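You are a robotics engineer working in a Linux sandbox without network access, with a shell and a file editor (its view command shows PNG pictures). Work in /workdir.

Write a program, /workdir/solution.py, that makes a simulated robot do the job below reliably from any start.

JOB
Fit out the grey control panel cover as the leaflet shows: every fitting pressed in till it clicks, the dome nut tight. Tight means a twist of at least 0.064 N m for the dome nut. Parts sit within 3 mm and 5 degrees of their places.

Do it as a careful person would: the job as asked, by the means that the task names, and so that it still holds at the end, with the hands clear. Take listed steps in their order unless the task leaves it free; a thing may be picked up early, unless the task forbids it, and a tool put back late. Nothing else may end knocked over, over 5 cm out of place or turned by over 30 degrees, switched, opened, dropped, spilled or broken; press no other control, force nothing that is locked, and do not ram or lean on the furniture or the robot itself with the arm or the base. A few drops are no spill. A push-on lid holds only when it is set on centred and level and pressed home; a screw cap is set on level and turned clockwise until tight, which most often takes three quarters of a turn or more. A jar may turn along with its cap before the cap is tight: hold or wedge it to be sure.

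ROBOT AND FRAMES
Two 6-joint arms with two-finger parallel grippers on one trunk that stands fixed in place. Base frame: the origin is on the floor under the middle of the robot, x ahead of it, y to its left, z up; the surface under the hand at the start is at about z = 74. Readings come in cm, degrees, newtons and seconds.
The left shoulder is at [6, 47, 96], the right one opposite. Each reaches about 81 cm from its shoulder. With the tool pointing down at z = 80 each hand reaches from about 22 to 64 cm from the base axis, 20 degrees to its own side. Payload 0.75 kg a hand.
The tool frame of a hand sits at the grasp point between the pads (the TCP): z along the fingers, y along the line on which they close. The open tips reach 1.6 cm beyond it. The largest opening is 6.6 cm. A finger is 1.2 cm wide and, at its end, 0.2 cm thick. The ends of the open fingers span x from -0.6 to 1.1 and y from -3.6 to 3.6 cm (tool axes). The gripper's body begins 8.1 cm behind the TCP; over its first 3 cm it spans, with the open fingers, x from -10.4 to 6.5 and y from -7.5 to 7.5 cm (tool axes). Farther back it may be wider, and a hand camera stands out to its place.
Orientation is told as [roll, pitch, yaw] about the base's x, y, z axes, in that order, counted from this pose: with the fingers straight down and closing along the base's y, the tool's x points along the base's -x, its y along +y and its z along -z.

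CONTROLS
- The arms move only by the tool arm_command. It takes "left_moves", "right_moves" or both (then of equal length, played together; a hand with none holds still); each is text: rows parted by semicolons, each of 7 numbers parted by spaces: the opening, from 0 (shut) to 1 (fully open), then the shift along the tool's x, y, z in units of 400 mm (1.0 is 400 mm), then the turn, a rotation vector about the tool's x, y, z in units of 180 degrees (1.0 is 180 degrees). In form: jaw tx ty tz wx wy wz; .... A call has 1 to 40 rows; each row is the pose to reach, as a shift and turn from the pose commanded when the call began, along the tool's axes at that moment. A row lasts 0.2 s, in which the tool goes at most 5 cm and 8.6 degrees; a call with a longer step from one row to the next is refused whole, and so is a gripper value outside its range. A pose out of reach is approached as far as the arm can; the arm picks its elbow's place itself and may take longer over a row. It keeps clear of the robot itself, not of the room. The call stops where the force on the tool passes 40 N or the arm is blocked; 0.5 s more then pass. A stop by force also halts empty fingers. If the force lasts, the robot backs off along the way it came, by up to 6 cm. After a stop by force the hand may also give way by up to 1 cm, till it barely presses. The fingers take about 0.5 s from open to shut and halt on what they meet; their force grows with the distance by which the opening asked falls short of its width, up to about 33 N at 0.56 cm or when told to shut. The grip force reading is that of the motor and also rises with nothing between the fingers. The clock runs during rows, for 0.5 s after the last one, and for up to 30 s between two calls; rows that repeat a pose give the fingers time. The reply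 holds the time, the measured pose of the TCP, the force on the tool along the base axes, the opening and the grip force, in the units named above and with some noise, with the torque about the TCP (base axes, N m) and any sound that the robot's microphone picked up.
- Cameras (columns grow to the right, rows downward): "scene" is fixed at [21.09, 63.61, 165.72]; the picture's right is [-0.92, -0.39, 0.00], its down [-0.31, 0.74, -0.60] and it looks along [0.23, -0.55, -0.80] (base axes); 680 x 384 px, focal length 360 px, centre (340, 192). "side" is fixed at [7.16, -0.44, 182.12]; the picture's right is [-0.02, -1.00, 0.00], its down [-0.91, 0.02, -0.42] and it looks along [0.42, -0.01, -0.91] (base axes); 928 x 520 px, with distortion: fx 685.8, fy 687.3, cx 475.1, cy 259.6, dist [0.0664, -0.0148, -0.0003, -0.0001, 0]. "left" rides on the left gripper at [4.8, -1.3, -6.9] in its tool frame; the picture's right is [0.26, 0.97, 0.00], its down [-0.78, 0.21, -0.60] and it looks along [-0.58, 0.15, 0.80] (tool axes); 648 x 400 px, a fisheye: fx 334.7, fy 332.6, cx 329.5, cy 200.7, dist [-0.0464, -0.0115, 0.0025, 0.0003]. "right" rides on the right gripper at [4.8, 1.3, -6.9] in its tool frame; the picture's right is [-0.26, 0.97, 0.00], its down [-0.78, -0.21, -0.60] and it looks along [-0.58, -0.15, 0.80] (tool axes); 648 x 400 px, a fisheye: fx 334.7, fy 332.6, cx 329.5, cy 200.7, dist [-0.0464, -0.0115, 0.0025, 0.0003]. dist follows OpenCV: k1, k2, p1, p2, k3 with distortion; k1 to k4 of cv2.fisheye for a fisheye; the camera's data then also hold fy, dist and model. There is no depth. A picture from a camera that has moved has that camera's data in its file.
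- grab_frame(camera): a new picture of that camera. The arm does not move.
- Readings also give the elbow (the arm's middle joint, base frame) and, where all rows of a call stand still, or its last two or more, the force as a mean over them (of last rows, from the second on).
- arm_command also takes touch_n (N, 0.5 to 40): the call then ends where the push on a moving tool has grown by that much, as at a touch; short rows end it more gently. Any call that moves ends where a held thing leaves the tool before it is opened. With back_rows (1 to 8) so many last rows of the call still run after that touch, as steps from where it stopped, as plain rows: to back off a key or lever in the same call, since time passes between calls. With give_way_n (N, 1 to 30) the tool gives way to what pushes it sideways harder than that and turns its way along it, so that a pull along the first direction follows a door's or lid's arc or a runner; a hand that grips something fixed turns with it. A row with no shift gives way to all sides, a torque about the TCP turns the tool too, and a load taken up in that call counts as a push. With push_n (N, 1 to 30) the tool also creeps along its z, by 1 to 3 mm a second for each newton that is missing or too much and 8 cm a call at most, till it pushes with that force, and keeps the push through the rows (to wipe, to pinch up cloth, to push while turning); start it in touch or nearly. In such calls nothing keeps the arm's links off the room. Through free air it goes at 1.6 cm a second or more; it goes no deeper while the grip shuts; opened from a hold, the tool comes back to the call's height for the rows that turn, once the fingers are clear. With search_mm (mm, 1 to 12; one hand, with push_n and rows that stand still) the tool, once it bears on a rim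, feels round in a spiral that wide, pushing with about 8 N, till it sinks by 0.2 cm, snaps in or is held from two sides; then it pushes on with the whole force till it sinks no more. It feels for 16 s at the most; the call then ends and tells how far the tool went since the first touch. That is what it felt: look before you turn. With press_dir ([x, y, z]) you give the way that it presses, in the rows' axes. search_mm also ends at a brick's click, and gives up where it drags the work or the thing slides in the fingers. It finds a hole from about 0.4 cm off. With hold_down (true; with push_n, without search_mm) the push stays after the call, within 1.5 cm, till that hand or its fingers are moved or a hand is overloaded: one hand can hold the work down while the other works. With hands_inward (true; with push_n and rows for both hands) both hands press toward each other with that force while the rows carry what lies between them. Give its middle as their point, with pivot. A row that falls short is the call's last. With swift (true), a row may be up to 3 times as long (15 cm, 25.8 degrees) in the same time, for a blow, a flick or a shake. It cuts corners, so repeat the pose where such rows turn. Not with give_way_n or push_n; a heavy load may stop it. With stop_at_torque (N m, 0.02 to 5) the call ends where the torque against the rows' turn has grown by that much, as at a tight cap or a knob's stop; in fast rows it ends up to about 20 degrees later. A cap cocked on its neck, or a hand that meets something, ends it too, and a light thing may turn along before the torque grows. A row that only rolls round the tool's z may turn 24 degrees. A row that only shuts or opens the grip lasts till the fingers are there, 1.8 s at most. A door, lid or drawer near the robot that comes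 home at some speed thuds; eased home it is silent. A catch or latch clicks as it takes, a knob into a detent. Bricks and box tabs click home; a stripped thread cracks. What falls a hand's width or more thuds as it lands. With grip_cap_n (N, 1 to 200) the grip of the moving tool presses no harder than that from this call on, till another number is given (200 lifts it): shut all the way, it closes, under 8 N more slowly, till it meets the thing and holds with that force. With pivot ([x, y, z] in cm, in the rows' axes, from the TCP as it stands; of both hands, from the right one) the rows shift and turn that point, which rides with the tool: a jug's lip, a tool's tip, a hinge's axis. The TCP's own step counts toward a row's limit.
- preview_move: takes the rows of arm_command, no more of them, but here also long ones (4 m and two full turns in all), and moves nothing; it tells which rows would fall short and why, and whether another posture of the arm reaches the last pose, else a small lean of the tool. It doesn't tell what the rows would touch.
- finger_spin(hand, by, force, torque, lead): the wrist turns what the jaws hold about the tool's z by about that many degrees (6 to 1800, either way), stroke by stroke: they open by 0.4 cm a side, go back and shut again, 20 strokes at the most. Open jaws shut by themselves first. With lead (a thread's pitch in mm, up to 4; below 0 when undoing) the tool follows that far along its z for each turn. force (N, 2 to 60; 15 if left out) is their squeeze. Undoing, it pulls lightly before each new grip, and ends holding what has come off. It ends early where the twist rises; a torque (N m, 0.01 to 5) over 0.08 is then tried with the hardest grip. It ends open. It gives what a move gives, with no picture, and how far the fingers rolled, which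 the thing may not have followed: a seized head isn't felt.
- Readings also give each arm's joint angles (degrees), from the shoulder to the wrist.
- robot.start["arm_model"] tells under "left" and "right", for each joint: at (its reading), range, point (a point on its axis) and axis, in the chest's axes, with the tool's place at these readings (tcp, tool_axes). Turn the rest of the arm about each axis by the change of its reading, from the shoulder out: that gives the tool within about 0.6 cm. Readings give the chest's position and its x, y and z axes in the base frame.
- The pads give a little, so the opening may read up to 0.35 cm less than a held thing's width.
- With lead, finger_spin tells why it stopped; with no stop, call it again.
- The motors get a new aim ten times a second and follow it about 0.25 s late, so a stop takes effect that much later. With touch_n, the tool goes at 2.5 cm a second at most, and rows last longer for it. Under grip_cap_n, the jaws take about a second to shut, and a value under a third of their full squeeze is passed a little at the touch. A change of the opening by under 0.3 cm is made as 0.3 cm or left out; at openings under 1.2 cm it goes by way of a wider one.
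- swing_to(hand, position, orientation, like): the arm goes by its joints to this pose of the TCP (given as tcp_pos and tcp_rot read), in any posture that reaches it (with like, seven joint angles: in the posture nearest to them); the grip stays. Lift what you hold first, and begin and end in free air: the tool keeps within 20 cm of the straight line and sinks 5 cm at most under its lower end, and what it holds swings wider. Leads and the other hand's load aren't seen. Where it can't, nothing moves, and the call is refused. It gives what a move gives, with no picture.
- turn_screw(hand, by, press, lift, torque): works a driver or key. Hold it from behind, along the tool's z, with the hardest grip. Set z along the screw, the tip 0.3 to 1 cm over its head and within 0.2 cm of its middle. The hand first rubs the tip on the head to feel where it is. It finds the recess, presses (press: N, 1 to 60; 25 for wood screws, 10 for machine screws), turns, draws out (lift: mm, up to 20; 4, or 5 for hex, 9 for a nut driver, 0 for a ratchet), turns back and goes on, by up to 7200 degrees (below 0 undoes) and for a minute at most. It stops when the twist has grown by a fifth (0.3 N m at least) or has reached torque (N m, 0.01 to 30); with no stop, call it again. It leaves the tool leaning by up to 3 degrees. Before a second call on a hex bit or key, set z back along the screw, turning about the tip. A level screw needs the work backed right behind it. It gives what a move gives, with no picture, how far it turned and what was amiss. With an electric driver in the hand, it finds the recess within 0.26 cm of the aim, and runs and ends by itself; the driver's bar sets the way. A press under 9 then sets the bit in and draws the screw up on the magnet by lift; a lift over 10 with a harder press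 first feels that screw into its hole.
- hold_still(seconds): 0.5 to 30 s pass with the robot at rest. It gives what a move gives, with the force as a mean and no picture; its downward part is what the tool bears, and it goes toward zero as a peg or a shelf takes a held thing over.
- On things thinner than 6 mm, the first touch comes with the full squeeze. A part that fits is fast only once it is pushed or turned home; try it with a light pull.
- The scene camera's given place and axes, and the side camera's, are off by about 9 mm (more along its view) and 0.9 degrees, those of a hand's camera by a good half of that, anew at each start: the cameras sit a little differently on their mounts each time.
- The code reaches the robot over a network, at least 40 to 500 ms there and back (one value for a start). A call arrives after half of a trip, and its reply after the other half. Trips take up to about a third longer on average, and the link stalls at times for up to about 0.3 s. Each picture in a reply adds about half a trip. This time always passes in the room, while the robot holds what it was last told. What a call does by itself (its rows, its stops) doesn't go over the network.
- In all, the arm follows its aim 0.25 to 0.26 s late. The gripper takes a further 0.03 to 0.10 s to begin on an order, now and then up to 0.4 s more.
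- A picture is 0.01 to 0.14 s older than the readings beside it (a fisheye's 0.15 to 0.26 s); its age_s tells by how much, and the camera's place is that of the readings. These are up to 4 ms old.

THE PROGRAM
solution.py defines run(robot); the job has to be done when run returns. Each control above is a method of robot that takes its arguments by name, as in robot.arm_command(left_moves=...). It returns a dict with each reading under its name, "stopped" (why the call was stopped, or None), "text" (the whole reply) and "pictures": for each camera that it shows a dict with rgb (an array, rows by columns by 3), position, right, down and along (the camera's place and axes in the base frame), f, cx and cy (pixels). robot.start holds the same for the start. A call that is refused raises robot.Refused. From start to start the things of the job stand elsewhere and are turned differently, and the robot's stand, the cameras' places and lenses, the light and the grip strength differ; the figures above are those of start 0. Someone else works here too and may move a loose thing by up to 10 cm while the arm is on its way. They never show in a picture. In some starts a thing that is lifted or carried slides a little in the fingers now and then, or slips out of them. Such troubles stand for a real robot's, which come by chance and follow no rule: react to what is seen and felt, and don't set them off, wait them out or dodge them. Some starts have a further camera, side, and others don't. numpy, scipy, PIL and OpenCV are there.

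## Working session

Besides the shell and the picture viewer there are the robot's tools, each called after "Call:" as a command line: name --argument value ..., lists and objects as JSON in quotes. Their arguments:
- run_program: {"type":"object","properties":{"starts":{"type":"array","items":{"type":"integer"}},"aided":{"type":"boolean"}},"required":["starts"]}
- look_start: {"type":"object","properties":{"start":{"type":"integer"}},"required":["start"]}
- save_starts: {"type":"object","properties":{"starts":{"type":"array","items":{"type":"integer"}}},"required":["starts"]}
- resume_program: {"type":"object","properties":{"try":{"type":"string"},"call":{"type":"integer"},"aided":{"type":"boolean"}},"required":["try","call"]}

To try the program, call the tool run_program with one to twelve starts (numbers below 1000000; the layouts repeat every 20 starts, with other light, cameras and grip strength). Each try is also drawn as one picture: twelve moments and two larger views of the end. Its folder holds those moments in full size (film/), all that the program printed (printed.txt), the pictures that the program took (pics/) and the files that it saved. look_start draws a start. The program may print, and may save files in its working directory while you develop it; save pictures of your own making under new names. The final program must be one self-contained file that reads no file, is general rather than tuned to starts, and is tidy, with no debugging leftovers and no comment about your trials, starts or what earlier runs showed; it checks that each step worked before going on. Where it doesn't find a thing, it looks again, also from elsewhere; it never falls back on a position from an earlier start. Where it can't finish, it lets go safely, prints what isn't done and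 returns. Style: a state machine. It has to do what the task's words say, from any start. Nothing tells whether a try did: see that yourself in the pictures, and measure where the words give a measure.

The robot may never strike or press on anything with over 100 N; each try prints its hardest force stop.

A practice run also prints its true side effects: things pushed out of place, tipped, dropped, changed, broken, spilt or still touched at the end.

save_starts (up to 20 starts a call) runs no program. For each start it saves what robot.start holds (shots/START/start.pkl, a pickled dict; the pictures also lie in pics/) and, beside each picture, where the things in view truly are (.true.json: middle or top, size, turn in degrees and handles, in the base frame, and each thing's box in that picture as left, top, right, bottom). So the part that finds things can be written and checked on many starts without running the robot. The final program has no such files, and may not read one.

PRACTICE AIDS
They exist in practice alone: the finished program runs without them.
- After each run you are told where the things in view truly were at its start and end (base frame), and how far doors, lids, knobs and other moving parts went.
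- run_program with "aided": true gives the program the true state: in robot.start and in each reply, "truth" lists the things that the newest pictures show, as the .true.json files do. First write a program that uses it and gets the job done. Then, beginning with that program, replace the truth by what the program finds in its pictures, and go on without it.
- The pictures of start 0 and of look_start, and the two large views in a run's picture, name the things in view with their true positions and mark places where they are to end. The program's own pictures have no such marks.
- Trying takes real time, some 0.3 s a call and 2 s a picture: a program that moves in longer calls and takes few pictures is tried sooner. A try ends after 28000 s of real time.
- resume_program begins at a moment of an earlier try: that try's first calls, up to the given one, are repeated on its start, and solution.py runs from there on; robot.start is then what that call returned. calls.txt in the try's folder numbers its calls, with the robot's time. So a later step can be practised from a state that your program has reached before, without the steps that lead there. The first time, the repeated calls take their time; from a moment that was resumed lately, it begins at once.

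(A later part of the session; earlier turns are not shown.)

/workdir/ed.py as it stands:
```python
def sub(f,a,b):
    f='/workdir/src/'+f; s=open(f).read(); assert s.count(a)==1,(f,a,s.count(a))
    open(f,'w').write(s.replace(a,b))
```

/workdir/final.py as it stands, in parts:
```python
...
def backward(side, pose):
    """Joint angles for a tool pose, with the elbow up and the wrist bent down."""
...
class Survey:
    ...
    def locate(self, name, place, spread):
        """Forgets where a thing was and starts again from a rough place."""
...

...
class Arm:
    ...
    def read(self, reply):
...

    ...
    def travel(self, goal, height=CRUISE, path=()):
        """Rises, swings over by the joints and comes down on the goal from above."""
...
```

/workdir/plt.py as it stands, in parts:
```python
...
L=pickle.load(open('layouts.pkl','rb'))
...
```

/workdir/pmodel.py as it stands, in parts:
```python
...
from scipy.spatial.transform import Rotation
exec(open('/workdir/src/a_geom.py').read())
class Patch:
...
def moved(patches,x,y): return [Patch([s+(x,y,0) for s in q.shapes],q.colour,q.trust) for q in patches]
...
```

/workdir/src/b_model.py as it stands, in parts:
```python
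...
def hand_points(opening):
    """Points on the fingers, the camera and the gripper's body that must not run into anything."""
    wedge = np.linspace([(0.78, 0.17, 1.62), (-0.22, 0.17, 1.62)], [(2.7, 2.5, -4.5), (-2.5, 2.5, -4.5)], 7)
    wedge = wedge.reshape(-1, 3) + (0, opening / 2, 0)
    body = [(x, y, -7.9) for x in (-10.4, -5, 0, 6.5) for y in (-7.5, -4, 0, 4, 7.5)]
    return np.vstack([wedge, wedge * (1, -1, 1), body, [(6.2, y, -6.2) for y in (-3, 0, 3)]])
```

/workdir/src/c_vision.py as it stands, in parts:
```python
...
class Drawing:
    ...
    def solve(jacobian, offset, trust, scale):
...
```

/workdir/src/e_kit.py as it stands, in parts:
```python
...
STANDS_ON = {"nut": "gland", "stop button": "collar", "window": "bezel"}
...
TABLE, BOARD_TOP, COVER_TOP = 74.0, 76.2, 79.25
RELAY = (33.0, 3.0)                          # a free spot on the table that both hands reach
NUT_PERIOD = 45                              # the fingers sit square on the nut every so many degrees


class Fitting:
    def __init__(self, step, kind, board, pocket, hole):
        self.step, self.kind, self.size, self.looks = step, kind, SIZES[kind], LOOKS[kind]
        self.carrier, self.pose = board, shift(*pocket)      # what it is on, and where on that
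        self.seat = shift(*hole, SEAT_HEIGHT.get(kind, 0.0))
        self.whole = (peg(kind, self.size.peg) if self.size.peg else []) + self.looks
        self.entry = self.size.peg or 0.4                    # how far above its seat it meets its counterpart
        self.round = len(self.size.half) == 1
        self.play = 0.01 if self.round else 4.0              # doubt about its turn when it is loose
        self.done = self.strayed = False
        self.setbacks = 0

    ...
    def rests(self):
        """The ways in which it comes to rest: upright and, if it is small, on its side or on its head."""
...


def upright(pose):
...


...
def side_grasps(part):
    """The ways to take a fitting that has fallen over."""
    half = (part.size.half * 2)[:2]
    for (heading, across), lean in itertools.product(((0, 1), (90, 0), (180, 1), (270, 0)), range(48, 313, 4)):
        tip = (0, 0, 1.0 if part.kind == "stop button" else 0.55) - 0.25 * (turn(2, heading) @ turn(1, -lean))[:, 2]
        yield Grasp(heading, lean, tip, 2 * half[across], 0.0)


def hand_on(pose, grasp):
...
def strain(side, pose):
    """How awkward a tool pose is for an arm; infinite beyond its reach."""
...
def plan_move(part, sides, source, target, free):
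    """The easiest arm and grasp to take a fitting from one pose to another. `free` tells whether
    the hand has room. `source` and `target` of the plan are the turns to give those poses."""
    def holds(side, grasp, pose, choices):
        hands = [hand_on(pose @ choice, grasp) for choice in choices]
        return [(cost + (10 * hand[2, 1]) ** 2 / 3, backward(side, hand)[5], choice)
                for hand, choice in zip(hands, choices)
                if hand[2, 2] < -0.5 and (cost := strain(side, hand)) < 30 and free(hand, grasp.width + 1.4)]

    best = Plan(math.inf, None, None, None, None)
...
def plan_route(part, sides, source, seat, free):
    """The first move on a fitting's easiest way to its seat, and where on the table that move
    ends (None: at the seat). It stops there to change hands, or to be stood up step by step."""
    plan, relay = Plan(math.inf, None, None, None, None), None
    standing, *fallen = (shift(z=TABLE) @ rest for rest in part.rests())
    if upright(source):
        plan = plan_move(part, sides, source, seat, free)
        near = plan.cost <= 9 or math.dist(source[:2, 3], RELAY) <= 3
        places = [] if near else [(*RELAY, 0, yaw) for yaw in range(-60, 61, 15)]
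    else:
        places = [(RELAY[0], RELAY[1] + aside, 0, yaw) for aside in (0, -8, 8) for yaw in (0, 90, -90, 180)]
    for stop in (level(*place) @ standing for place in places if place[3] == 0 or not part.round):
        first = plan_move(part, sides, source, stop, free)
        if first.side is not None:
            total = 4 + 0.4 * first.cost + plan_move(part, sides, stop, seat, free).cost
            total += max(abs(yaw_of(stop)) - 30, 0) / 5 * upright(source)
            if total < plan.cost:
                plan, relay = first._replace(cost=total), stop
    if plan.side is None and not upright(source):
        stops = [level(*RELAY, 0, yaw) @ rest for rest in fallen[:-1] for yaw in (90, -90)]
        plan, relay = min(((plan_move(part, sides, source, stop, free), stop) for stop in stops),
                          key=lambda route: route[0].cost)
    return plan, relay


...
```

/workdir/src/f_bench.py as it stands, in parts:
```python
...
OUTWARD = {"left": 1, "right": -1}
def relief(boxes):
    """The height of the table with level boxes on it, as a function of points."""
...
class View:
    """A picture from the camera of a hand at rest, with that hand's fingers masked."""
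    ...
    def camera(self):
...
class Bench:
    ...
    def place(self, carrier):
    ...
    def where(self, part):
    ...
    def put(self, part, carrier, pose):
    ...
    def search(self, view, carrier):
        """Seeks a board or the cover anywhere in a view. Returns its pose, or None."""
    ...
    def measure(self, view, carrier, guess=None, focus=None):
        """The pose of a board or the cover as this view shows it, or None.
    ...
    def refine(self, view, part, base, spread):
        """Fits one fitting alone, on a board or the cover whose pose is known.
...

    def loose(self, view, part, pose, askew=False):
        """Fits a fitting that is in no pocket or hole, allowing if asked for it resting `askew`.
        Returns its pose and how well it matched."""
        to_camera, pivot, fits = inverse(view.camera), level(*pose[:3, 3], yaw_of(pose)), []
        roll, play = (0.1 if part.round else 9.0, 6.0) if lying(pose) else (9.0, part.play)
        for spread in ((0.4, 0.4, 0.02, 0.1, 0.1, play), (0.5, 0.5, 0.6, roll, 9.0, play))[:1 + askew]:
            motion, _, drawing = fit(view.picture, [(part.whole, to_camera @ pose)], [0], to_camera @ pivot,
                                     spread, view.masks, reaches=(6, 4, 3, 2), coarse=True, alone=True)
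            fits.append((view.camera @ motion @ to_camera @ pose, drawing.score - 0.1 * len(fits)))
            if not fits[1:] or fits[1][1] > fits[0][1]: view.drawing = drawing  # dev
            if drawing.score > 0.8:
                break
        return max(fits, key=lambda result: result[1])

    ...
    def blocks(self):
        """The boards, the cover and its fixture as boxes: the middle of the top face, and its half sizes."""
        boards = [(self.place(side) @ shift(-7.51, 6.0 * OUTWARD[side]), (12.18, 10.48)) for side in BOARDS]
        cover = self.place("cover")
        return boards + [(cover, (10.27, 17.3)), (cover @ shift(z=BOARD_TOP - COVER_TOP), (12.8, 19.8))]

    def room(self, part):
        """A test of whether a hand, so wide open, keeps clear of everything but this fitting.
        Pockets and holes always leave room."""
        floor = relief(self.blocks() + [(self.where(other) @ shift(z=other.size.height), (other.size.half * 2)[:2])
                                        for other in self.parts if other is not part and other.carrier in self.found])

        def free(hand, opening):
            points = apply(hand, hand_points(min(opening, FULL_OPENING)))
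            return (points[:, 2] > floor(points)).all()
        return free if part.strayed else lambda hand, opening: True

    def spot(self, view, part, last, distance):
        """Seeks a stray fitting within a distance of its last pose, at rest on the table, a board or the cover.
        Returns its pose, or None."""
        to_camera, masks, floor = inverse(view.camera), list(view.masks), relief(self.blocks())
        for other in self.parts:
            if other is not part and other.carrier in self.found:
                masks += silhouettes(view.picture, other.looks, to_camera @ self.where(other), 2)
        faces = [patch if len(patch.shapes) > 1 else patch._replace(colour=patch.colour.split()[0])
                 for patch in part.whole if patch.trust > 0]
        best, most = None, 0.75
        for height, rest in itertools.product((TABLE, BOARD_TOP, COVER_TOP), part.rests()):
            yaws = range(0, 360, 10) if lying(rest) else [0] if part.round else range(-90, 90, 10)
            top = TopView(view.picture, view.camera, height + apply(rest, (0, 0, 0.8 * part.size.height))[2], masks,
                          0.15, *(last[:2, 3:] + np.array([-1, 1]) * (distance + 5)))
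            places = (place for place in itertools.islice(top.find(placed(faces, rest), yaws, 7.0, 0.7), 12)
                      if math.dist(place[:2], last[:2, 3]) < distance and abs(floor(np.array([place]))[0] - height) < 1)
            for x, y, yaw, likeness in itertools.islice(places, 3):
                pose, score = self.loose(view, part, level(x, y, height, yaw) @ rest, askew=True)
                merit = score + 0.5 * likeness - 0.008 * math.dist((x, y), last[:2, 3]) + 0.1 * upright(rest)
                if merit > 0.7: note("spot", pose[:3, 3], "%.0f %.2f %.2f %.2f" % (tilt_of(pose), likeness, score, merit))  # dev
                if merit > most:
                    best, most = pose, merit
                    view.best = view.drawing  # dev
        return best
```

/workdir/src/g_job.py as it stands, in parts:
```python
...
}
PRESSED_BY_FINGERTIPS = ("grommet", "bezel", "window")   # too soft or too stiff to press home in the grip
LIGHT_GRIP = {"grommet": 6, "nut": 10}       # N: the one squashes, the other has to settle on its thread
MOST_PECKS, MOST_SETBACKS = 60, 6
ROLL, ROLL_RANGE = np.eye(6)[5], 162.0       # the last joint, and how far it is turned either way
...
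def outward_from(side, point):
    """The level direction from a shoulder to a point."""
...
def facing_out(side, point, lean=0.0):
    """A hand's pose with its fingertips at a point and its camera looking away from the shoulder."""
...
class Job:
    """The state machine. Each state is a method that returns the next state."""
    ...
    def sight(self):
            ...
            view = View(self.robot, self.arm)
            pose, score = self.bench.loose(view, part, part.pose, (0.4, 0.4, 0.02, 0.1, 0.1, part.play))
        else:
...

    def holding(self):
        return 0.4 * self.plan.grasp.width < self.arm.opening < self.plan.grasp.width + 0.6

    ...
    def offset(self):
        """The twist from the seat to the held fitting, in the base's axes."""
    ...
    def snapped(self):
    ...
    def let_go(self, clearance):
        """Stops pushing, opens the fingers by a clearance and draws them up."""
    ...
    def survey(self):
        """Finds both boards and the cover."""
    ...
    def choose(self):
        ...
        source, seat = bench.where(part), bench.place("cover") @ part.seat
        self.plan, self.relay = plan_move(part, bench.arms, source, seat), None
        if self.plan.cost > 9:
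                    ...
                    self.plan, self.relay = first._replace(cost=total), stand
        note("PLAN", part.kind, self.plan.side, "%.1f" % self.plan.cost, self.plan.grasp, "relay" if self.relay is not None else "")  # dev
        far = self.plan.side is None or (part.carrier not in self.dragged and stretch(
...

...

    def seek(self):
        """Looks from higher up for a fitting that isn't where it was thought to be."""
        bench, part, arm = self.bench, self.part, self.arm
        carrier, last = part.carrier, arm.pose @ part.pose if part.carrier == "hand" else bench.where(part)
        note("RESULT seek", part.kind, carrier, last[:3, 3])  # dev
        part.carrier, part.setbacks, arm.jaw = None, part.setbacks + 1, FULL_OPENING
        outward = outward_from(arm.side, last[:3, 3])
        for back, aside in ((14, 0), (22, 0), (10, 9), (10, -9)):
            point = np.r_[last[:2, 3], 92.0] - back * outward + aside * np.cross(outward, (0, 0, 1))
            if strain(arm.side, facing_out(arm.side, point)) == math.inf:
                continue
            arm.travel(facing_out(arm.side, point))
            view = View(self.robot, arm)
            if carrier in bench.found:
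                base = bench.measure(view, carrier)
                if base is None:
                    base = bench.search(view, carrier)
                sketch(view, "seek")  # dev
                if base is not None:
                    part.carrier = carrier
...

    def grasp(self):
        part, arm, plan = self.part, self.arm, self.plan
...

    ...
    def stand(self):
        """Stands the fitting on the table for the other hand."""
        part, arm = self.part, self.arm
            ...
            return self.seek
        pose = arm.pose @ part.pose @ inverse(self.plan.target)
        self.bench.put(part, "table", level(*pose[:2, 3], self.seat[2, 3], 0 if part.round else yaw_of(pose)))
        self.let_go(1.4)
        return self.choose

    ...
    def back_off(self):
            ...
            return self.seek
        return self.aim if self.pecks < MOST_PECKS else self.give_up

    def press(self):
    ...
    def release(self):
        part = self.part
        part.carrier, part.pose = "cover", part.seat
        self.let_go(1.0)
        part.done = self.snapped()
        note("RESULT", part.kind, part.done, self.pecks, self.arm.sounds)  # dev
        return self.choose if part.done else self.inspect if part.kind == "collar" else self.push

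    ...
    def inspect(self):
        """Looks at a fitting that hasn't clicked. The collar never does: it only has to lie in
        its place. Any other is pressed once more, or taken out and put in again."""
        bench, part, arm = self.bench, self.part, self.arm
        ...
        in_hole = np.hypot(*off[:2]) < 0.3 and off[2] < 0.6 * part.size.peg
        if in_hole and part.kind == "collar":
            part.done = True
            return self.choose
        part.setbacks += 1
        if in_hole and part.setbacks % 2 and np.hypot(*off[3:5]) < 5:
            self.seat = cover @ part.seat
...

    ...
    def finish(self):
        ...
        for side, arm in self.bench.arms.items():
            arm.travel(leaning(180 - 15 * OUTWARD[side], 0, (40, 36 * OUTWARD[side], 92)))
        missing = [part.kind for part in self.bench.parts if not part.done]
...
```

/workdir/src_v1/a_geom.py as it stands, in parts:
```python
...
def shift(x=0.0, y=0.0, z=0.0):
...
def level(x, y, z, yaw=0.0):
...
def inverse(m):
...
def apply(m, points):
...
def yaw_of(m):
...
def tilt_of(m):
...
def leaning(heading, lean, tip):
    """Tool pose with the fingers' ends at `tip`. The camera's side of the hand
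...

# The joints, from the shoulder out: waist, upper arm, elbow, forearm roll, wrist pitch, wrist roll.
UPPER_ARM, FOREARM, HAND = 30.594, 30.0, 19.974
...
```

View /workdir/start0/pics/000_scene.png

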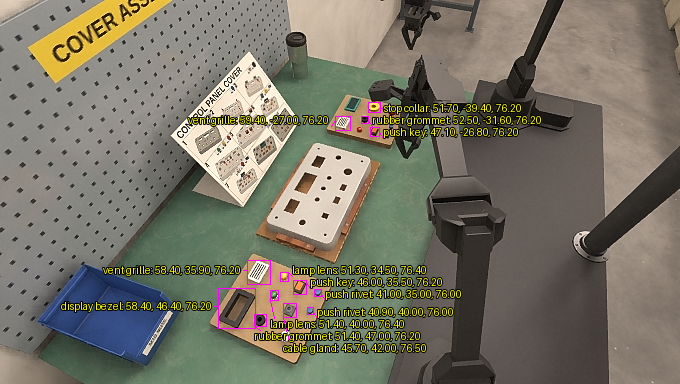

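```bash
cd /workdir && python3 - <<'E'
from ed import sub
sub('f_bench.py',''' + 0.1 * upright(rest)
                if merit > 0.7:''',''' - tilt_of(rest) / 1200
                if merit > 0.6:''')
sub('f_bench.py','best, most = None, 0.75','best, most = None, 0.65')
sub('f_bench.py','''        """The boards, the cover and its fixture as boxes: the middle of the top face, and its half sizes."""''',
'''        """The boards, the cover, its fixture and the leaflet as boxes: the top face's middle, and its half sizes."""''')
sub('f_bench.py','''        return boards + [(cover, (10.27, 17.3)), (cover @ shift(z=BOARD_TOP - COVER_TOP), (12.8, 19.8))]
''','''        return boards + [(cover, (10.27, 17.3)), (cover @ shift(z=BOARD_TOP - COVER_TOP), (12.8, 19.8)),
                         (cover @ shift(27.0, 0.0, 20.0), (8.0, 20.0))]
''')
sub('a_geom.py','''# The joints, from''','''def crossing(lines):
    """The point nearest to lines that are each given by two points."""
    across = [np.eye(3) - np.outer(b - a, b - a) / ((b - a) @ (b - a)) for a, b in lines]
    return np.linalg.solve(sum(across), sum(m @ a for m, (a, _) in zip(across, lines)))


# The joints, from''')
s=open('src/g_job.py').read()
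a,b=s.index('        self.plan, self.relay = plan_move(part'),s.index('        note("PLAN"')
s=s[:a]+'        self.plan, self.relay = plan_route(part, bench.arms, source, seat, bench.room(part))\n'+s[b:]
a,b=s.index('    def seek(self)'),s.index('    def grasp(self)')
s=s[:a]+'''    def seek(self):
        """Looks from higher up for a fitting that isn't where it was thought to be."""
        bench, part, arm = self.bench, self.part, self.arm
        carrier, last = part.carrier, arm.pose @ part.pose if part.carrier == "hand" else bench.where(part)
        note("RESULT seek", part.kind, carrier, last[:3, 3])  # dev
        part.carrier, part.setbacks, arm.jaw = None, part.setbacks + 1, FULL_OPENING
        for back, aside in LOOKOUTS:
            view = self.overlook(last, 92.0, back, aside)
            if view is None:
                continue
            if carrier in bench.found and bench.still_on(view, part, carrier):
                return self.choose
            pose = bench.spot(view, part, last, 25.0)
            view.drawing = getattr(view, "best", view.drawing); sketch(view, "far")  # dev
            if pose is not None and self.pinpoint(pose):
                return self.choose
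        return self.give_up

'''+s[b:]
s=s.replace('''    def holding(self):''','''    def overlook(self, pose, height, back, aside):
        """A view of a place from a height, so far toward the shoulder and aside; None if the arm can't get there."""
        arm, point = self.arm, np.r_[pose[:2, 3], height]
        outward = outward_from(arm.side, point)
        for more in (0, 4, 8, -4):
            hand = facing_out(arm.side, point - (back + more) * outward + aside * np.cross(outward, (0, 0, 1)))
            if strain(arm.side, hand) < math.inf:
                arm.travel(hand)
                view = View(self.robot, arm)
                for carrier in (arm.side, "cover"):
                    self.bench.measure(view, carrier)
                return view
        return None

    def pinpoint(self, pose):
        """Takes two closer looks at what may be the stray fitting, and notes where the lines of sight meet."""
        part, lines = self.part, []
        for aside in (4, -4):
            view = self.overlook(pose, CRUISE, 0, aside)
            pose = view and self.bench.spot(view, part, pose, 3.0)
            if view: view.drawing = getattr(view, "best", view.drawing); sketch(view, "near")  # dev
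            if pose is None:
                return False
            lines.append((view.camera[:3, 3], apply(pose, (0, 0, 0.6 * part.size.height))))
        self.bench.put(part, "table", shift(*(crossing(lines) - lines[-1][1])) @ pose)
        note("RESULT stray", part.pose[:3, 3], "tilt %.0f" % tilt_of(part.pose), "moved", crossing(lines) - lines[-1][1])  # dev
        part.strayed = True
        return True

    def holding(self):''')
s=s.replace('''PRESSED_BY_FINGERTIPS =''','''LOOKOUTS = ((8, 0), (0, 0), (6, 10), (6, -10), (18, 0), (-8, 0))         # toward the shoulder and aside from a loss
PRESSED_BY_FINGERTIPS =''',1)
open('src/g_job.py','w').write(s)
sub('g_job.py','self.bench.loose(view, part, part.pose, (0.4, 0.4, 0.02, 0.1, 0.1, part.play))','self.bench.loose(view, part, part.pose)')
sub('g_job.py','''        pose = arm.pose @ part.pose @ inverse(self.plan.target)
        self.bench.put(part, "table", level(*pose[:2, 3], self.seat[2, 3], 0 if part.round else yaw_of(pose)))
''','''        self.bench.put(part, "table", shift(*self.offset()[:2]) @ self.relay)
        part.setbacks += not upright(self.relay)
''')
sub('g_job.py','"""Stands the fitting on the table for the other hand."""','"""Puts the fitting on the table, to be taken afresh."""')
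sub('g_job.py','''        return self.aim if self.pecks < MOST_PECKS else self.give_up
''','''        if self.pecks < MOST_PECKS:
            return self.aim
        self.part.setbacks += 2
        self.relay = level(*RELAY, TABLE + self.part.size.peg, yaw_of(self.part.seat))
        return self.carry
''')
sub('g_job.py','MOST_PECKS, MOST_SETBACKS = 60, 6','MOST_PECKS, MOST_SETBACKS = 36, 8')
sub('g_job.py','''        if in_hole and part.kind == "collar":
''','''        flush = in_hole and off[2] < 0.1 and score > 0.6
        if in_hole and part.kind == "collar" or flush and part.pushes > 1:
''')
sub('g_job.py','''        if in_hole and part.setbacks % 2 and np.hypot(*off[3:5]) < 5:''','''        if flush or in_hole and part.pushes % 2 and np.hypot(*off[3:5]) < 5:''')
sub('g_job.py','''        """Looks at a fitting that hasn't clicked. The collar never does: it only has to lie in
        its place. Any other is pressed once more, or taken out and put in again."""''','''        """Looks at a fitting that hasn't clicked. The collar never does: it only has to lie in its place.
        Any other is pressed once more, which must leave it flush, or taken out and put in again."""''')
sub('g_job.py','''        part.done = self.snapped()
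        note("RESULT pushed"''','''        part.done, part.pushes = self.snapped(), part.pushes + 1
        note("RESULT pushed"''')
sub('g_job.py','''        part.carrier, part.pose = "cover", part.seat
        self.let_go(1.0)''','''        part.carrier, part.pose, part.pushes = "cover", part.seat, 0
        self.let_go(1.0)''')
sub('e_kit.py','        self.setbacks = 0','        self.setbacks = self.pushes = 0')
sub('g_job.py','arm.travel(leaning(180 - 15 * OUTWARD[side], 0, (40, 36 * OUTWARD[side], 92)))','arm.travel(leaning(180, 0, (42, 50 * OUTWARD[side], 98)))')
sub('f_bench.py','''    def loose(self''','''    def still_on(self, view, part, carrier):
        """Whether a missed fitting is in its place after all, on a board that may have been moved."""
        base = self.measure(view, carrier)
        if base is None:
            base = self.search(view, carrier)
        part.carrier = carrier
        if base is None or self.refine(view, part, base, (0.1, 0.1, 0.01, 0.1, 0.1, part.play))[1] < 0.5:
            part.carrier = None
        return part.carrier is not None

    def loose(self''')
E
cat > t22.py <<'E'
from plt import *
import time
for k in (0,6):
    job=Job(rb); b=job.bench
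    for n in ('left','right'):
        m=L[(k,'side',n)] if (k,'side',n) in L else L[(k,'scene',n)]
        b.survey.locate(n,(*m[:3,3],yaw_of(m)),(1,1,1,1))
    b.survey.locate('cover',(53.3,5.0,79.2,0),(1,1,1,1)); b.found={'left','right','cover'}
    rng=np.random.default_rng(k); floor=relief(b.blocks())
    for idx in (0,5,8,11,13,16,17,4,14):
        p=b.parts[idx]; keep=p.carrier,p.pose
        for rest in p.rests():
            x,y=rng.uniform((35,-25),(60,30)); z=floor(np.array([[x,y,0]]))[0]
            src=level(x,y,z,rng.uniform(0,360))@rest; p.strayed=True; out=[]; t=time.time()
            for _ in range(4):
                b.put(p,'table',src)
                pl,rel=plan_route(p,b.arms,src,b.place('cover')@p.seat,b.room(p))
                if pl.side is None: out.append('FAIL'); break
                wl=lambda pose:math.degrees(math.acos(-hand_on(pose,pl.grasp)[2,2]))
                out.append('%s%.0f(%.0f>%.0f)'%(pl.side[0],pl.cost,wl(src@pl.source),wl((rel if rel is not None else np.eye(4))@pl.target))+('' if rel is None else '@%.0f/%.0f'%(rel[1,3],tilt_of(rel))))
                if rel is None: break
                src=rel
            print(k,p.kind,'%.0f %.0f %.0f t%.0f'%(x,y,z,tilt_of(rest)),*out,'%.0fs'%(time.time()-t),flush=True)
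        p.carrier,p.pose=keep; p.strayed=False
E
(python3 plt.py > v/plt_new.txt 2>&1 &) ; python3 t22.py; cat v/plt_new.txt
```

```text
0 rivet 51 -10 79 t0 r6(10>10)@3/0 l2(15>15) 1s
0 rivet 35 20 74 t92 l0(0>0)@3/92 r13(44>48)@11/0 l2(15>15) 1s
0 rivet 50 15 79 t180 FAIL 7s
0 grommet 58 20 79 t0 l1(10>10) 0s
0 grommet 56 -23 74 t92 FAIL 0s
0 grommet 39 22 74 t180 FAIL 9s
0 red lamp 42 -2 76 t0 l5(15>15) 0s
0 red lamp 38 12 74 t92 r11(40>52)@11/0 l1(15>15) 3s
0 red lamp 50 -4 79 t180 r14(52>36)@3/92 l14(44>48)@11/0 l1(15>15) 10s
0 key 60 13 79 t0 l8(15>15)@3/0 l1(5>5) 1s
0 key 52 -4 79 t74 r4(22>22)@3/74 l11(26>48)@3/0 l2(5>5) 1s
0 key 53 4 79 t70 l11(22>48)@3/0 l1(5>5) 1s
0 key 47 24 76 t180 FAIL 1s
0 gland 44 6 79 t0 l1(5>5) 0s
0 gland 50 -6 79 t92 l11(44>48)@3/0 l1(0>0) 2s
0 gland 57 -13 76 t180 FAIL 0s
0 nut 37 21 74 t0 l0(0>0) 0s
0 nut 41 23 76 t92 l3(12>12)@3/92 l0(0>0)@3/92 l0(0>0)@3/92 l0(0>0)@3/92 4s
0 nut 43 -17 74 t180 FAIL 1s
0 stop button 55 -12 76 t0 FAIL 0s
0 stop button 45 -14 76 t92 FAIL 0s
0 stop button 50 -9 79 t180 l14(52>36)@3/92 r13(44>48)@-5/0 r1(15>15) 11s
0 grille 40 27 74 t0 l7(10>10) 0s
0 bezel 38 10 74 t0 l12(0>0)@3/0 l8(25>25) 1s
6 rivet 48 -6 79 t0 l8(30>30) 0s
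6 rivet 44 29 76 t92 l14(44>48)@-5/0 l2(15>15) 3s
6 rivet 52 -7 79 t180 FAIL 8s
6 grommet 38 -22 74 t0 r4(5>5)@3/0 l0(5>5) 1s
6 grommet 35 29 74 t92 l0(0>0)@3/92 l0(0>0)@3/92 l0(0>0)@3/92 l0(0>0)@3/92 2s
6 grommet 55 -22 76 t180 FAIL 10s
6 red lamp 56 -1 79 t0 r8(30>30)@3/0 l1(15>15) 1s
6 red lamp 38 -15 74 t92 r1(4>4)@3/92 r12(44>48)@11/0 l1(15>15) 2s
6 red lamp 54 5 79 t180 r14(44>44)@3/92 l14(44>48)@11/0 l1(15>15) 10s
6 key 57 -17 74 t0 r7(5>5)@3/0 l1(5>5) 1s
6 key 50 -7 79 t74 r11(26>48)@11/0 l2(5>5) 1s
6 key 57 -0 79 t70 FAIL 0s
6 key 59 -10 79 t180 FAIL 0s
6 gland 44 -8 79 t0 l8(25>25) 0s
6 gland 37 23 74 t92 l0(0>0)@3/92 r13(44>48)@-5/0 l2(10>10) 1s
6 gland 57 -22 76 t180 FAIL 0s
6 nut 54 -1 79 t0 FAIL 0s
6 nut 52 19 79 t92 l0(0>0)@3/92 l0(0>0)@3/92 l0(0>0)@3/92 l0(0>0)@3/92 5s
6 nut 39 -11 74 t180 FAIL 1s
6 stop button 37 -10 74 t0 r1(15>15) 0s
6 stop button 45 5 79 t92 l1(8>8)@3/92 r13(44>48)@-5/0 r1(15>15) 2s
6 stop button 51 11 79 t180 r14(52>36)@3/92 l14(36>56)@-5/0 r1(15>15) 9s
6 grille 40 -0 74 t0 FAIL 0s
6 bezel 58 17 79 t0 l13(5>5)@3/0 l8(25>25) 0s
0 riv:r7/25/x33 gri:r14/30/x49 key>30:r8/-5/x46 bez:l10/-25/x50 win>0:r24/5/x60 win:l20/35/x33
1 riv:r7/25/x31 gri:r15/30/x46 key:r9/20/x44 bez>-30:l12/0/x50 bez:l8/25/x27 win>0:r24/-5/x55 win:l20/35/x33
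2 gri:r14/30/x51 key:r9/20/x50 bez:l10/-25/x47 win>0:r24/5/x62 win:l20/35/x33
3 gri:r14/30/x54 key>30:r8/-5/x51 bez:l10/-25/x53 DRAGr5 win>0:r24/5/x61 win:l20/35/x33
4 riv:r7/25/x29 gri:r14/30/x45 key>30:r8/-5/x42 bez:l10/20/x40 win>0:r24/5/x58 win:l20/35/x33
5 riv:r7/25/x27 gri:r15/30/x42 key:r8/20/x39 bez:l10/25/x44 win>0:r24/-5/x49 win:l20/35/x33
6 riv:r7/25/x33 gri:r14/30/x49 key:r9/20/x48 bez:l9/25/x46 win>0:r24/-5/x60 win:l20/35/x33
7 gri:r14/30/x57 key>30:r8/-5/x54 bez:l10/-25/x50 DRAGr7 win>0:r24/5/x61 win:l20/35/x33
8 riv:r7/25/x34 gri:r14/30/x50 key>30:r8/-5/x47 bez:l9/-25/x54 DRAGr2 win>0:r24/5/x61 win:l20/35/x33
9 gri:r14/30/x52 key>30:r8/-5/x49 bez:l9/20/x43 DRAGr3 win>0:r24/5/x62 win:l20/35/x33
10 gri:r15/35/x59 key>30:r8/-5/x58 bez:l9/20/x43 DRAGr10 win>0:r24/5/x62 win:l20/35/x33
11 riv:r8/25/x33 gri:r15/30/x41 key:r9/20/x39 bez:l9/25/x48 win>0:r24/-5/x51 win:l20/35/x33
12 riv:r8/25/x34 gri:r16/30/x41 key:r8/20/x37 bez:l9/-25/x57 win>0:r24/-5/x47 win:l20/35/x33
13 gri:r14/30/x52 key>30:r8/-5/x49 bez:l9/20/x40 DRAGr3 win>0:r24/5/x61 win:l20/35/x33
14 riv:r7/25/x33 gri:r14/30/x48 key>30:r8/-5/x45 bez:l9/25/x51 win>0:r24/5/x60 win:l20/35/x33
15 riv:r7/25/x27 gri:r14/30/x42 key:r9/20/x41 bez:l10/-25/x61 win>0:r24/-5/x53 win:l20/35/x33
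16 riv:r7/25/x33 gri:r14/30/x49 key:r9/20/x47 bez:l9/25/x56 win>0:r24/-5/x59 win:l20/35/x33
17 gri:r14/35/x57 key>30:r8/-5/x55 bez:l10/25/x45 DRAGr8 win>0:r24/5/x62 win:l20/35/x33
18 riv:r8/25/x28 gri>45:r23/-5/x47 gri:r16/30/x25 key>30:r8/-5/x35 bez:l9/25/x51 win>0:r24/5/x54 win:l20/35/x33
19 riv:r7/25/x29 gri:r14/30/x44 key:r9/20/x42 bez:l9/25/x56 win>0:r24/-5/x54 win:l20/35/x33
```

```bash
cd /workdir && python3 - <<'E'
from ed import sub
sub('e_kit.py','''    def holds(side, grasp, pose, choices):
        hands = [hand_on(pose @ choice, grasp) for choice in choices]
        return [(cost + (10 * hand[2, 1]) ** 2 / 3, backward(side, hand)[5], choice)
                for hand, choice in zip(hands, choices)
                if hand[2, 2] < -0.5 and (cost := strain(side, hand)) < 30 and free(hand, grasp.width + 1.4)]
''','''    def holds(side, grasp, pose, choices):
        hands = [hand_on(pose @ choice, grasp) for choice in choices]
        return [(cost + (10 * hand[2, 1]) ** 2 / 3, backward(side, hand)[5], choice)
                for hand, choice in zip(hands, choices)
                if hand[2, 2] < -0.5 and (cost := strain(side, hand)) < 30 and free(pose, hand, grasp.width + 1.4)]
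''')
sub('f_bench.py','''        """A test of whether a hand, so wide open, keeps clear of everything but this fitting.
        Pockets and holes always leave room."""''','''        """A test of whether a hand, so wide open, keeps clear of everything but a stray fitting at a pose.
        Its pocket and its seat always leave room."""''')
sub('f_bench.py','''        def free(hand, opening):
            points = apply(hand, hand_points(min(opening, FULL_OPENING)))
            return (points[:, 2] > floor(points)).all()
        return free if part.strayed else lambda hand, opening: True
''','''        def free(pose, hand, opening):
            if not part.strayed or np.array_equal(pose, self.place("cover") @ part.seat):
                return True
            points = apply(hand, hand_points(min(opening, FULL_OPENING)))
            return (points[:, 2] > floor(points)).all()
        return free
''')
E
cat > t23.py <<'E'
from plt import *
job=Job(rb); b=job.bench; k=6
for n in ('left','right'):
    m=L[(k,'side',n)] if (k,'side',n) in L else L[(k,'scene',n)]
    b.survey.locate(n,(*m[:3,3],yaw_of(m)),(1,1,1,1))
b.survey.locate('cover',(53.3,5.0,79.2,0),(1,1,1,1)); b.found={'left','right','cover'}
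for idx in (0,5,8,11,13,16,17):
    p=b.parts[idx]; p.strayed=True; R=p.rests()
    for rest in R[1:-1]:
        out=[]
        for yaw in (60,90,120,-60,-90,-120):
            src=level(*RELAY,TABLE,yaw)@rest
            pl,rel=plan_route(p,b.arms,src,b.place('cover')@p.seat,b.room(p))
            out.append('%d:%s'%(yaw,'-' if pl.side is None or not upright(rel) else '%s%.0f/%d'%(pl.side[0],pl.cost,pl.grasp.lean)))
        print(p.kind,'%.2f'%rest[2,3],*out,flush=True)
E
python3 t23.py
```

```text
rivet 0.83 60:- 90:l14/48 120:- -60:- -90:r13/48 -120:-
grommet 1.39 60:- 90:- 120:- -60:- -90:- -120:-
red lamp 1.06 60:- 90:l14/48 120:- -60:- -90:r12/48 -120:-
key 1.13 60:l12/308 90:l11/312 120:l11/48 -60:r11/308 -90:r11/312 -120:r12/48
key 1.57 60:l11/312 90:l11/312 120:l10/48 -60:r11/312 -90:r11/312 -120:l11/308
gland 1.34 60:- 90:l13/48 120:- -60:- -90:r13/48 -120:-
nut 1.41 60:- 90:- 120:- -60:- -90:- -120:-
stop button 1.63 60:- 90:l14/304 120:- -60:- -90:r13/48 -120:l18/304
```

```bash
cd /workdir && cat > t24.py <<'E'
exec(open('t23.py').read().split('for idx')[0])
for idx in (0,5,16):
  p=b.parts[idx]; p.strayed=True; R=p.rests()
  floor=relief(b.blocks())
  def clear(h,o):
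    P=apply(h,hand_points(o)); c=P[:,2]-floor(P); return c[:28].min(),c[28:].min()
  for yaw,side in ((90,'left'),(-90,'right')):
    src=level(*RELAY,TABLE,yaw)@R[1]
    for g in side_grasps(p):
        h=hand_on(src,g)
        if abs(h[2,1])>.1 or g.lean not in (48,52,56,60) or h[2,2]>-0.5: continue
        best=[]
        for y in (3,-5,11):
            c=[(strain(side,H),clear(H,g.width+1.4),t) for t in range(0,360,10) for H in [hand_on(level(33,y,TABLE,t)@R[0],g)]]
            c=min(c,key=lambda e:e[0]+100*(min(e[1])<0)); best.append('y%d %.0f %.1f/%.1f t%d'%(y,c[0],*c[1],c[2]))
        print(p.kind,side,g.heading,g.lean,'pick %.0f %.1f/%.1f |'%(strain(side,h),*clear(h,g.width+1.4)),' | '.join(best))
E
python3 t24.py
```

```text
rivet left 0 48 pick 8 0.3/1.0 | y3 10 1.3/-2.0 t270 | y-5 9 1.3/-2.0 t270 | y11 11 1.3/0.1 t270
rivet left 0 52 pick 7 0.3/1.8 | y3 12 1.3/-3.0 t270 | y-5 10 1.3/-3.0 t270 | y11 13 1.3/-0.9 t270
rivet left 0 56 pick 6 0.3/2.5 | y3 16 1.3/-4.0 t260 | y-5 14 1.3/-4.0 t260 | y11 17 1.3/-4.0 t260
rivet left 0 60 pick 4 0.3/3.2 | y3 18 1.3/-4.9 t260 | y-5 16 1.3/-4.9 t260 | y11 20 1.3/-4.9 t260
rivet right 0 48 pick 8 0.3/1.0 | y3 9 1.3/-2.0 t90 | y-5 10 1.3/0.1 t90 | y11 8 1.3/0.1 t80
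rivet right 0 52 pick 6 0.3/1.8 | y3 11 1.3/-3.0 t90 | y-5 12 1.3/-0.9 t90 | y11 10 1.3/-3.0 t90
rivet right 0 56 pick 5 0.3/2.5 | y3 15 1.3/-4.0 t100 | y-5 16 1.3/-1.8 t100 | y11 11 1.3/-4.0 t90
rivet right 0 60 pick 4 0.3/3.2 | y3 17 1.3/-4.9 t100 | y-5 18 1.3/-2.8 t100 | y11 15 1.3/-4.9 t100
grommet left 0 48 pick 8 0.8/1.6 | y3 10 0.9/-2.4 t270 | y-5 9 0.9/-2.4 t270 | y11 11 0.9/-0.3 t270
grommet left 0 52 pick 7 0.9/2.3 | y3 12 0.9/-3.4 t270 | y-5 10 0.9/-3.4 t270 | y11 13 0.9/-1.3 t270
grommet left 0 56 pick 6 0.9/3.1 | y3 16 0.9/-4.4 t260 | y-5 14 0.9/-4.4 t260 | y11 17 0.9/-4.4 t260
grommet left 0 60 pick 4 0.9/3.8 | y3 18 0.9/-5.3 t260 | y-5 16 0.9/-5.3 t260 | y11 20 0.9/-5.3 t260
grommet right 0 48 pick 8 0.8/1.6 | y3 9 0.9/-2.4 t90 | y-5 10 0.9/-0.3 t90 | y11 8 0.9/-2.4 t90
grommet right 0 52 pick 6 0.9/2.3 | y3 11 0.9/-3.4 t90 | y-5 14 0.9/-1.3 t100 | y11 10 0.9/-3.4 t90
grommet right 0 56 pick 5 0.9/3.1 | y3 15 0.9/-4.4 t100 | y-5 16 0.9/-2.2 t100 | y11 11 0.9/-4.4 t90
grommet right 0 60 pick 4 0.9/3.8 | y3 17 0.9/-5.3 t100 | y-5 18 0.9/-3.2 t100 | y11 15 0.9/-5.3 t100
nut left 0 48 pick 8 0.9/1.6 | y3 10 0.0/-3.3 t270 | y-5 9 0.0/-3.3 t270 | y11 11 0.0/-1.2 t270
nut left 0 52 pick 7 0.9/2.3 | y3 14 0.0/-4.3 t260 | y-5 10 0.0/-4.3 t270 | y11 13 0.0/-2.2 t270
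nut left 0 56 pick 6 0.9/3.1 | y3 16 -0.0/-5.3 t260 | y-5 14 -0.0/-5.3 t260 | y11 17 -0.0/-5.3 t260
nut left 0 60 pick 4 0.9/3.8 | y3 18 -0.0/-6.2 t260 | y-5 16 -0.0/-6.2 t260 | y11 20 -0.0/-6.2 t260
nut right 0 48 pick 8 0.9/1.6 | y3 9 0.0/-3.3 t90 | y-5 10 0.0/-1.2 t90 | y11 8 0.0/-3.3 t90
nut right 0 52 pick 6 0.9/2.3 | y3 11 0.0/-4.3 t90 | y-5 14 0.0/-2.2 t100 | y11 10 0.0/-4.3 t90
nut right 0 56 pick 5 0.9/3.1 | y3 15 -0.0/-5.3 t100 | y-5 16 -0.0/-3.1 t100 | y11 11 -0.0/-5.3 t90
nut right 0 60 pick 4 0.9/3.8 | y3 17 -0.0/-6.2 t100 | y-5 18 -0.0/-4.1 t100 | y11 15 -0.0/-6.2 t100
```

```bash
cd /workdir && sed -i 's/(48,52,56,60)/(312,308,304,300)/; s/for idx in (0,5,16)/for idx in (0,)/; s/for yaw,side in ((90,.left.),(-90,.right.))/for yaw,side in itertools.product((90,-90,0,180),("left","right"))/' t24.py && python3 t24.py
```

```text
rivet left 180 300 pick 4 0.3/0.9 | y3 18 1.3/-1.1 t260 | y-5 16 1.3/-1.1 t260 | y11 35 1.3/0.5 t70
rivet left 180 304 pick 6 0.3/-0.1 | y3 16 1.3/-0.3 t260 | y-5 14 1.3/-0.3 t260 | y11 31 1.3/1.2 t70
rivet left 180 308 pick 7 0.3/-1.1 | y3 12 1.3/0.5 t270 | y-5 10 1.3/0.5 t270 | y11 13 1.3/0.5 t270
rivet left 180 312 pick 8 0.3/-2.1 | y3 10 1.3/1.3 t270 | y-5 8 1.3/2.5 t280 | y11 11 1.3/1.3 t270
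rivet right 180 300 pick inf 0.3/0.9 | y3 17 1.3/-1.1 t100 | y-5 18 1.3/-1.1 t100 | y11 15 1.3/-1.1 t100
rivet right 180 304 pick inf 0.3/-0.1 | y3 15 1.3/-0.3 t100 | y-5 16 1.3/-0.3 t100 | y11 11 1.3/-0.3 t90
rivet right 180 308 pick inf 0.3/-1.1 | y3 11 1.3/0.5 t90 | y-5 12 1.3/1.8 t90 | y11 9 1.3/1.8 t80
rivet right 180 312 pick inf 0.3/-2.1 | y3 9 1.3/1.3 t90 | y-5 10 1.3/2.5 t90 | y11 8 1.3/1.3 t90
rivet left 180 300 pick inf 0.3/0.9 | y3 18 1.3/-1.1 t260 | y-5 16 1.3/-1.1 t260 | y11 35 1.3/0.5 t70
rivet left 180 304 pick inf 0.3/-0.1 | y3 16 1.3/-0.3 t260 | y-5 14 1.3/-0.3 t260 | y11 31 1.3/1.2 t70
rivet left 180 308 pick inf 0.3/-1.1 | y3 12 1.3/0.5 t270 | y-5 10 1.3/0.5 t270 | y11 13 1.3/0.5 t270
rivet left 180 312 pick inf 0.3/-2.1 | y3 10 1.3/1.3 t270 | y-5 8 1.3/2.5 t280 | y11 11 1.3/1.3 t270
rivet right 180 300 pick 4 0.3/0.9 | y3 17 1.3/-1.1 t100 | y-5 18 1.3/-1.1 t100 | y11 15 1.3/-1.1 t100
rivet right 180 304 pick 5 0.3/-0.1 | y3 15 1.3/-0.3 t100 | y-5 16 1.3/-0.3 t100 | y11 11 1.3/-0.3 t90
rivet right 180 308 pick 6 0.3/-1.1 | y3 11 1.3/0.5 t90 | y-5 12 1.3/1.8 t90 | y11 9 1.3/1.8 t80
rivet right 180 312 pick 8 0.3/-2.1 | y3 9 1.3/1.3 t90 | y-5 10 1.3/2.5 t90 | y11 8 1.3/1.3 t90
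rivet left 180 300 pick 14 0.3/-2.2 | y3 18 1.3/-1.1 t260 | y-5 16 1.3/-1.1 t260 | y11 35 1.3/0.5 t70
rivet left 180 304 pick inf 0.3/-3.2 | y3 16 1.3/-0.3 t260 | y-5 14 1.3/-0.3 t260 | y11 31 1.3/1.2 t70
rivet left 180 308 pick inf 0.3/-4.1 | y3 12 1.3/0.5 t270 | y-5 10 1.3/0.5 t270 | y11 13 1.3/0.5 t270
rivet left 180 312 pick inf 0.3/-5.1 | y3 10 1.3/1.3 t270 | y-5 8 1.3/2.5 t280 | y11 11 1.3/1.3 t270
rivet right 180 300 pick inf 0.3/-2.2 | y3 17 1.3/-1.1 t100 | y-5 18 1.3/-1.1 t100 | y11 15 1.3/-1.1 t100
rivet right 180 304 pick inf 0.3/-3.2 | y3 15 1.3/-0.3 t100 | y-5 16 1.3/-0.3 t100 | y11 11 1.3/-0.3 t90
rivet right 180 308 pick inf 0.3/-4.1 | y3 11 1.3/0.5 t90 | y-5 12 1.3/1.8 t90 | y11 9 1.3/1.8 t80
rivet right 180 312 pick inf 0.3/-5.1 | y3 9 1.3/1.3 t90 | y-5 10 1.3/2.5 t90 | y11 8 1.3/1.3 t90
rivet left 180 300 pick inf 0.3/3.0 | y3 18 1.3/-1.1 t260 | y-5 16 1.3/-1.1 t260 | y11 35 1.3/0.5 t70
rivet left 180 304 pick inf 0.3/2.0 | y3 16 1.3/-0.3 t260 | y-5 14 1.3/-0.3 t260 | y11 31 1.3/1.2 t70
rivet left 180 308 pick inf 0.3/1.1 | y3 12 1.3/0.5 t270 | y-5 10 1.3/0.5 t270 | y11 13 1.3/0.5 t270
rivet left 180 312 pick inf 0.3/0.1 | y3 10 1.3/1.3 t270 | y-5 8 1.3/2.5 t280 | y11 11 1.3/1.3 t270
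rivet right 180 300 pick inf 0.3/3.0 | y3 17 1.3/-1.1 t100 | y-5 18 1.3/-1.1 t100 | y11 15 1.3/-1.1 t100
rivet right 180 304 pick inf 0.3/2.0 | y3 15 1.3/-0.3 t100 | y-5 16 1.3/-0.3 t100 | y11 11 1.3/-0.3 t90
rivet right 180 308 pick inf 0.3/1.1 | y3 11 1.3/0.5 t90 | y-5 12 1.3/1.8 t90 | y11 9 1.3/1.8 t80
rivet right 180 312 pick inf 0.3/0.1 | y3 9 1.3/1.3 t90 | y-5 10 1.3/2.5 t90 | y11 8 1.3/1.3 t90
```

```bash
cd /workdir && python3 - <<'E'
from ed import sub
sub('e_kit.py','1.0 if part.kind == "stop button" else 0.55','1.0 if part.kind in STANDS_ON else 0.55')
sub('e_kit.py','''RELAY = (33.0, 3.0)                          # a free spot on the table that both hands reach
''','''RELAY = (33.0, 3.0)                          # a free spot on the table that both hands reach
RIGHTING = (31.0, 3.0)                       # one where a hand can also lean far over
''')
sub('e_kit.py','[(RELAY[0], RELAY[1] + aside, 0, yaw)','[(RIGHTING[0], RIGHTING[1] + aside, 0, yaw)')
sub('e_kit.py','stops = [level(*RELAY, 0, yaw) @ rest','stops = [level(*RIGHTING, 0, yaw) @ rest')
sub('b_model.py','''(x, y, -7.9) for x in (-10.4, -5, 0, 6.5)''','''(x, y, -7.6) for x in (-10.6, -5, 0, 6.7)''')
sub('b_model.py','''(6.2, y, -6.2)''','''(6.3, y, -5.9)''')
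E
sed -i 's/level(\*RELAY,TABLE,yaw)/level(*RIGHTING,TABLE,yaw)/' t23.py; python3 t23.py; python3 t22.py
```

```text
rivet 0.83 60:- 90:l13/308 120:- -60:- -90:r12/308 -120:l18/300
grommet 1.39 60:- 90:l12/312 120:- -60:- -90:r11/312 -120:-
red lamp 1.06 60:- 90:l12/308 120:- -60:- -90:r12/308 -120:l18/300
key 1.13 60:l12/308 90:l11/312 120:- -60:r11/308 -90:r11/312 -120:l12/308
key 1.57 60:l11/312 90:l10/312 120:r13/304 -60:r11/312 -90:r11/312 -120:l11/308
gland 1.34 60:- 90:l12/312 120:- -60:- -90:r11/312 -120:-
nut 1.41 60:- 90:l12/312 120:- -60:- -90:r11/312 -120:-
stop button 1.63 60:- 90:l12/312 120:- -60:- -90:r12/312 -120:l18/300
0 rivet 51 -10 79 t0 r6(10>10)@3/0 l2(15>15) 1s
0 rivet 35 20 74 t92 l0(0>0)@3/92 r12(40>52)@11/0 l2(15>15) 1s
0 rivet 50 15 79 t180 FAIL 7s
0 grommet 58 20 79 t0 l1(10>10) 0s
0 grommet 56 -23 74 t92 FAIL 0s
0 grommet 39 22 74 t180 FAIL 11s
0 red lamp 42 -2 76 t0 l5(15>15) 0s
0 red lamp 38 12 74 t92 r11(36>56)@11/0 l1(15>15) 1s
0 red lamp 50 -4 79 t180 l14(48>40)@3/92 r12(40>52)@11/0 l1(15>15) 7s
0 key 60 13 79 t0 l8(15>15)@3/0 l1(5>5) 0s
0 key 52 -4 79 t74 r4(22>22)@3/74 l11(26>48)@-5/0 l2(5>5) 1s
0 key 53 4 79 t70 l11(22>48)@-5/0 l1(10>10) 0s
0 key 47 24 76 t180 FAIL 1s
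0 gland 44 6 79 t0 l1(5>5) 0s
0 gland 50 -6 79 t92 l11(44>48)@3/0 l1(0>0) 1s
0 gland 57 -13 76 t180 FAIL 0s
0 nut 37 21 74 t0 l0(0>0) 0s
0 nut 41 23 76 t92 FAIL 1s
0 nut 43 -17 74 t180 FAIL 1s
0 stop button 55 -12 76 t0 FAIL 0s
0 stop button 45 -14 76 t92 FAIL 0s
0 stop button 50 -9 79 t180 l13(44>44)@3/92 r12(44>48)@3/0 r1(15>15) 11s
0 grille 40 27 74 t0 l7(10>10) 0s
0 bezel 38 10 74 t0 l12(0>0)@3/0 l8(25>25) 1s
6 rivet 48 -6 79 t0 l8(30>30) 0s
6 rivet 44 29 76 t92 l14(40>52)@-5/0 l2(15>15) 1s
6 rivet 52 -7 79 t180 FAIL 6s
6 grommet 38 -22 74 t0 r4(5>5)@3/0 l0(5>5) 1s
6 grommet 35 29 74 t92 l0(0>0)@3/92 r11(44>48)@11/0 l0(0>0) 2s
6 grommet 55 -22 76 t180 FAIL 8s
6 red lamp 56 -1 79 t0 r8(30>30)@3/0 l1(15>15) 1s
6 red lamp 38 -15 74 t92 r14(32>60)@11/0 l1(15>15) 1s
6 red lamp 54 5 79 t180 r13(48>40)@3/92 l12(40>52)@-5/0 l1(15>15) 6s
6 key 57 -17 74 t0 r7(5>5)@3/0 l1(5>5) 1s
6 key 50 -7 79 t74 r11(26>48)@11/0 l2(5>5) 0s
6 key 57 -0 79 t70 FAIL 0s
6 key 59 -10 79 t180 FAIL 0s
6 gland 44 -8 79 t0 l8(25>25) 0s
6 gland 37 23 74 t92 l0(0>0)@3/92 r11(44>48)@11/0 l1(0>0) 1s
6 gland 57 -22 76 t180 FAIL 1s
6 nut 54 -1 79 t0 FAIL 0s
6 nut 52 19 79 t92 l0(0>0)@3/92 r11(44>48)@11/0 l0(0>0) 2s
6 nut 39 -11 74 t180 FAIL 1s
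6 stop button 37 -10 74 t0 r1(15>15) 0s
6 stop button 45 5 79 t92 l1(8>8)@3/92 r12(44>48)@3/0 r1(15>15) 1s
6 stop button 51 11 79 t180 r14(48>40)@3/92 l12(44>48)@-5/0 r1(15>15) 8s
6 grille 40 -0 74 t0 FAIL 0s
6 bezel 58 17 79 t0 l13(5>5)@3/0 l8(25>25) 1s
```

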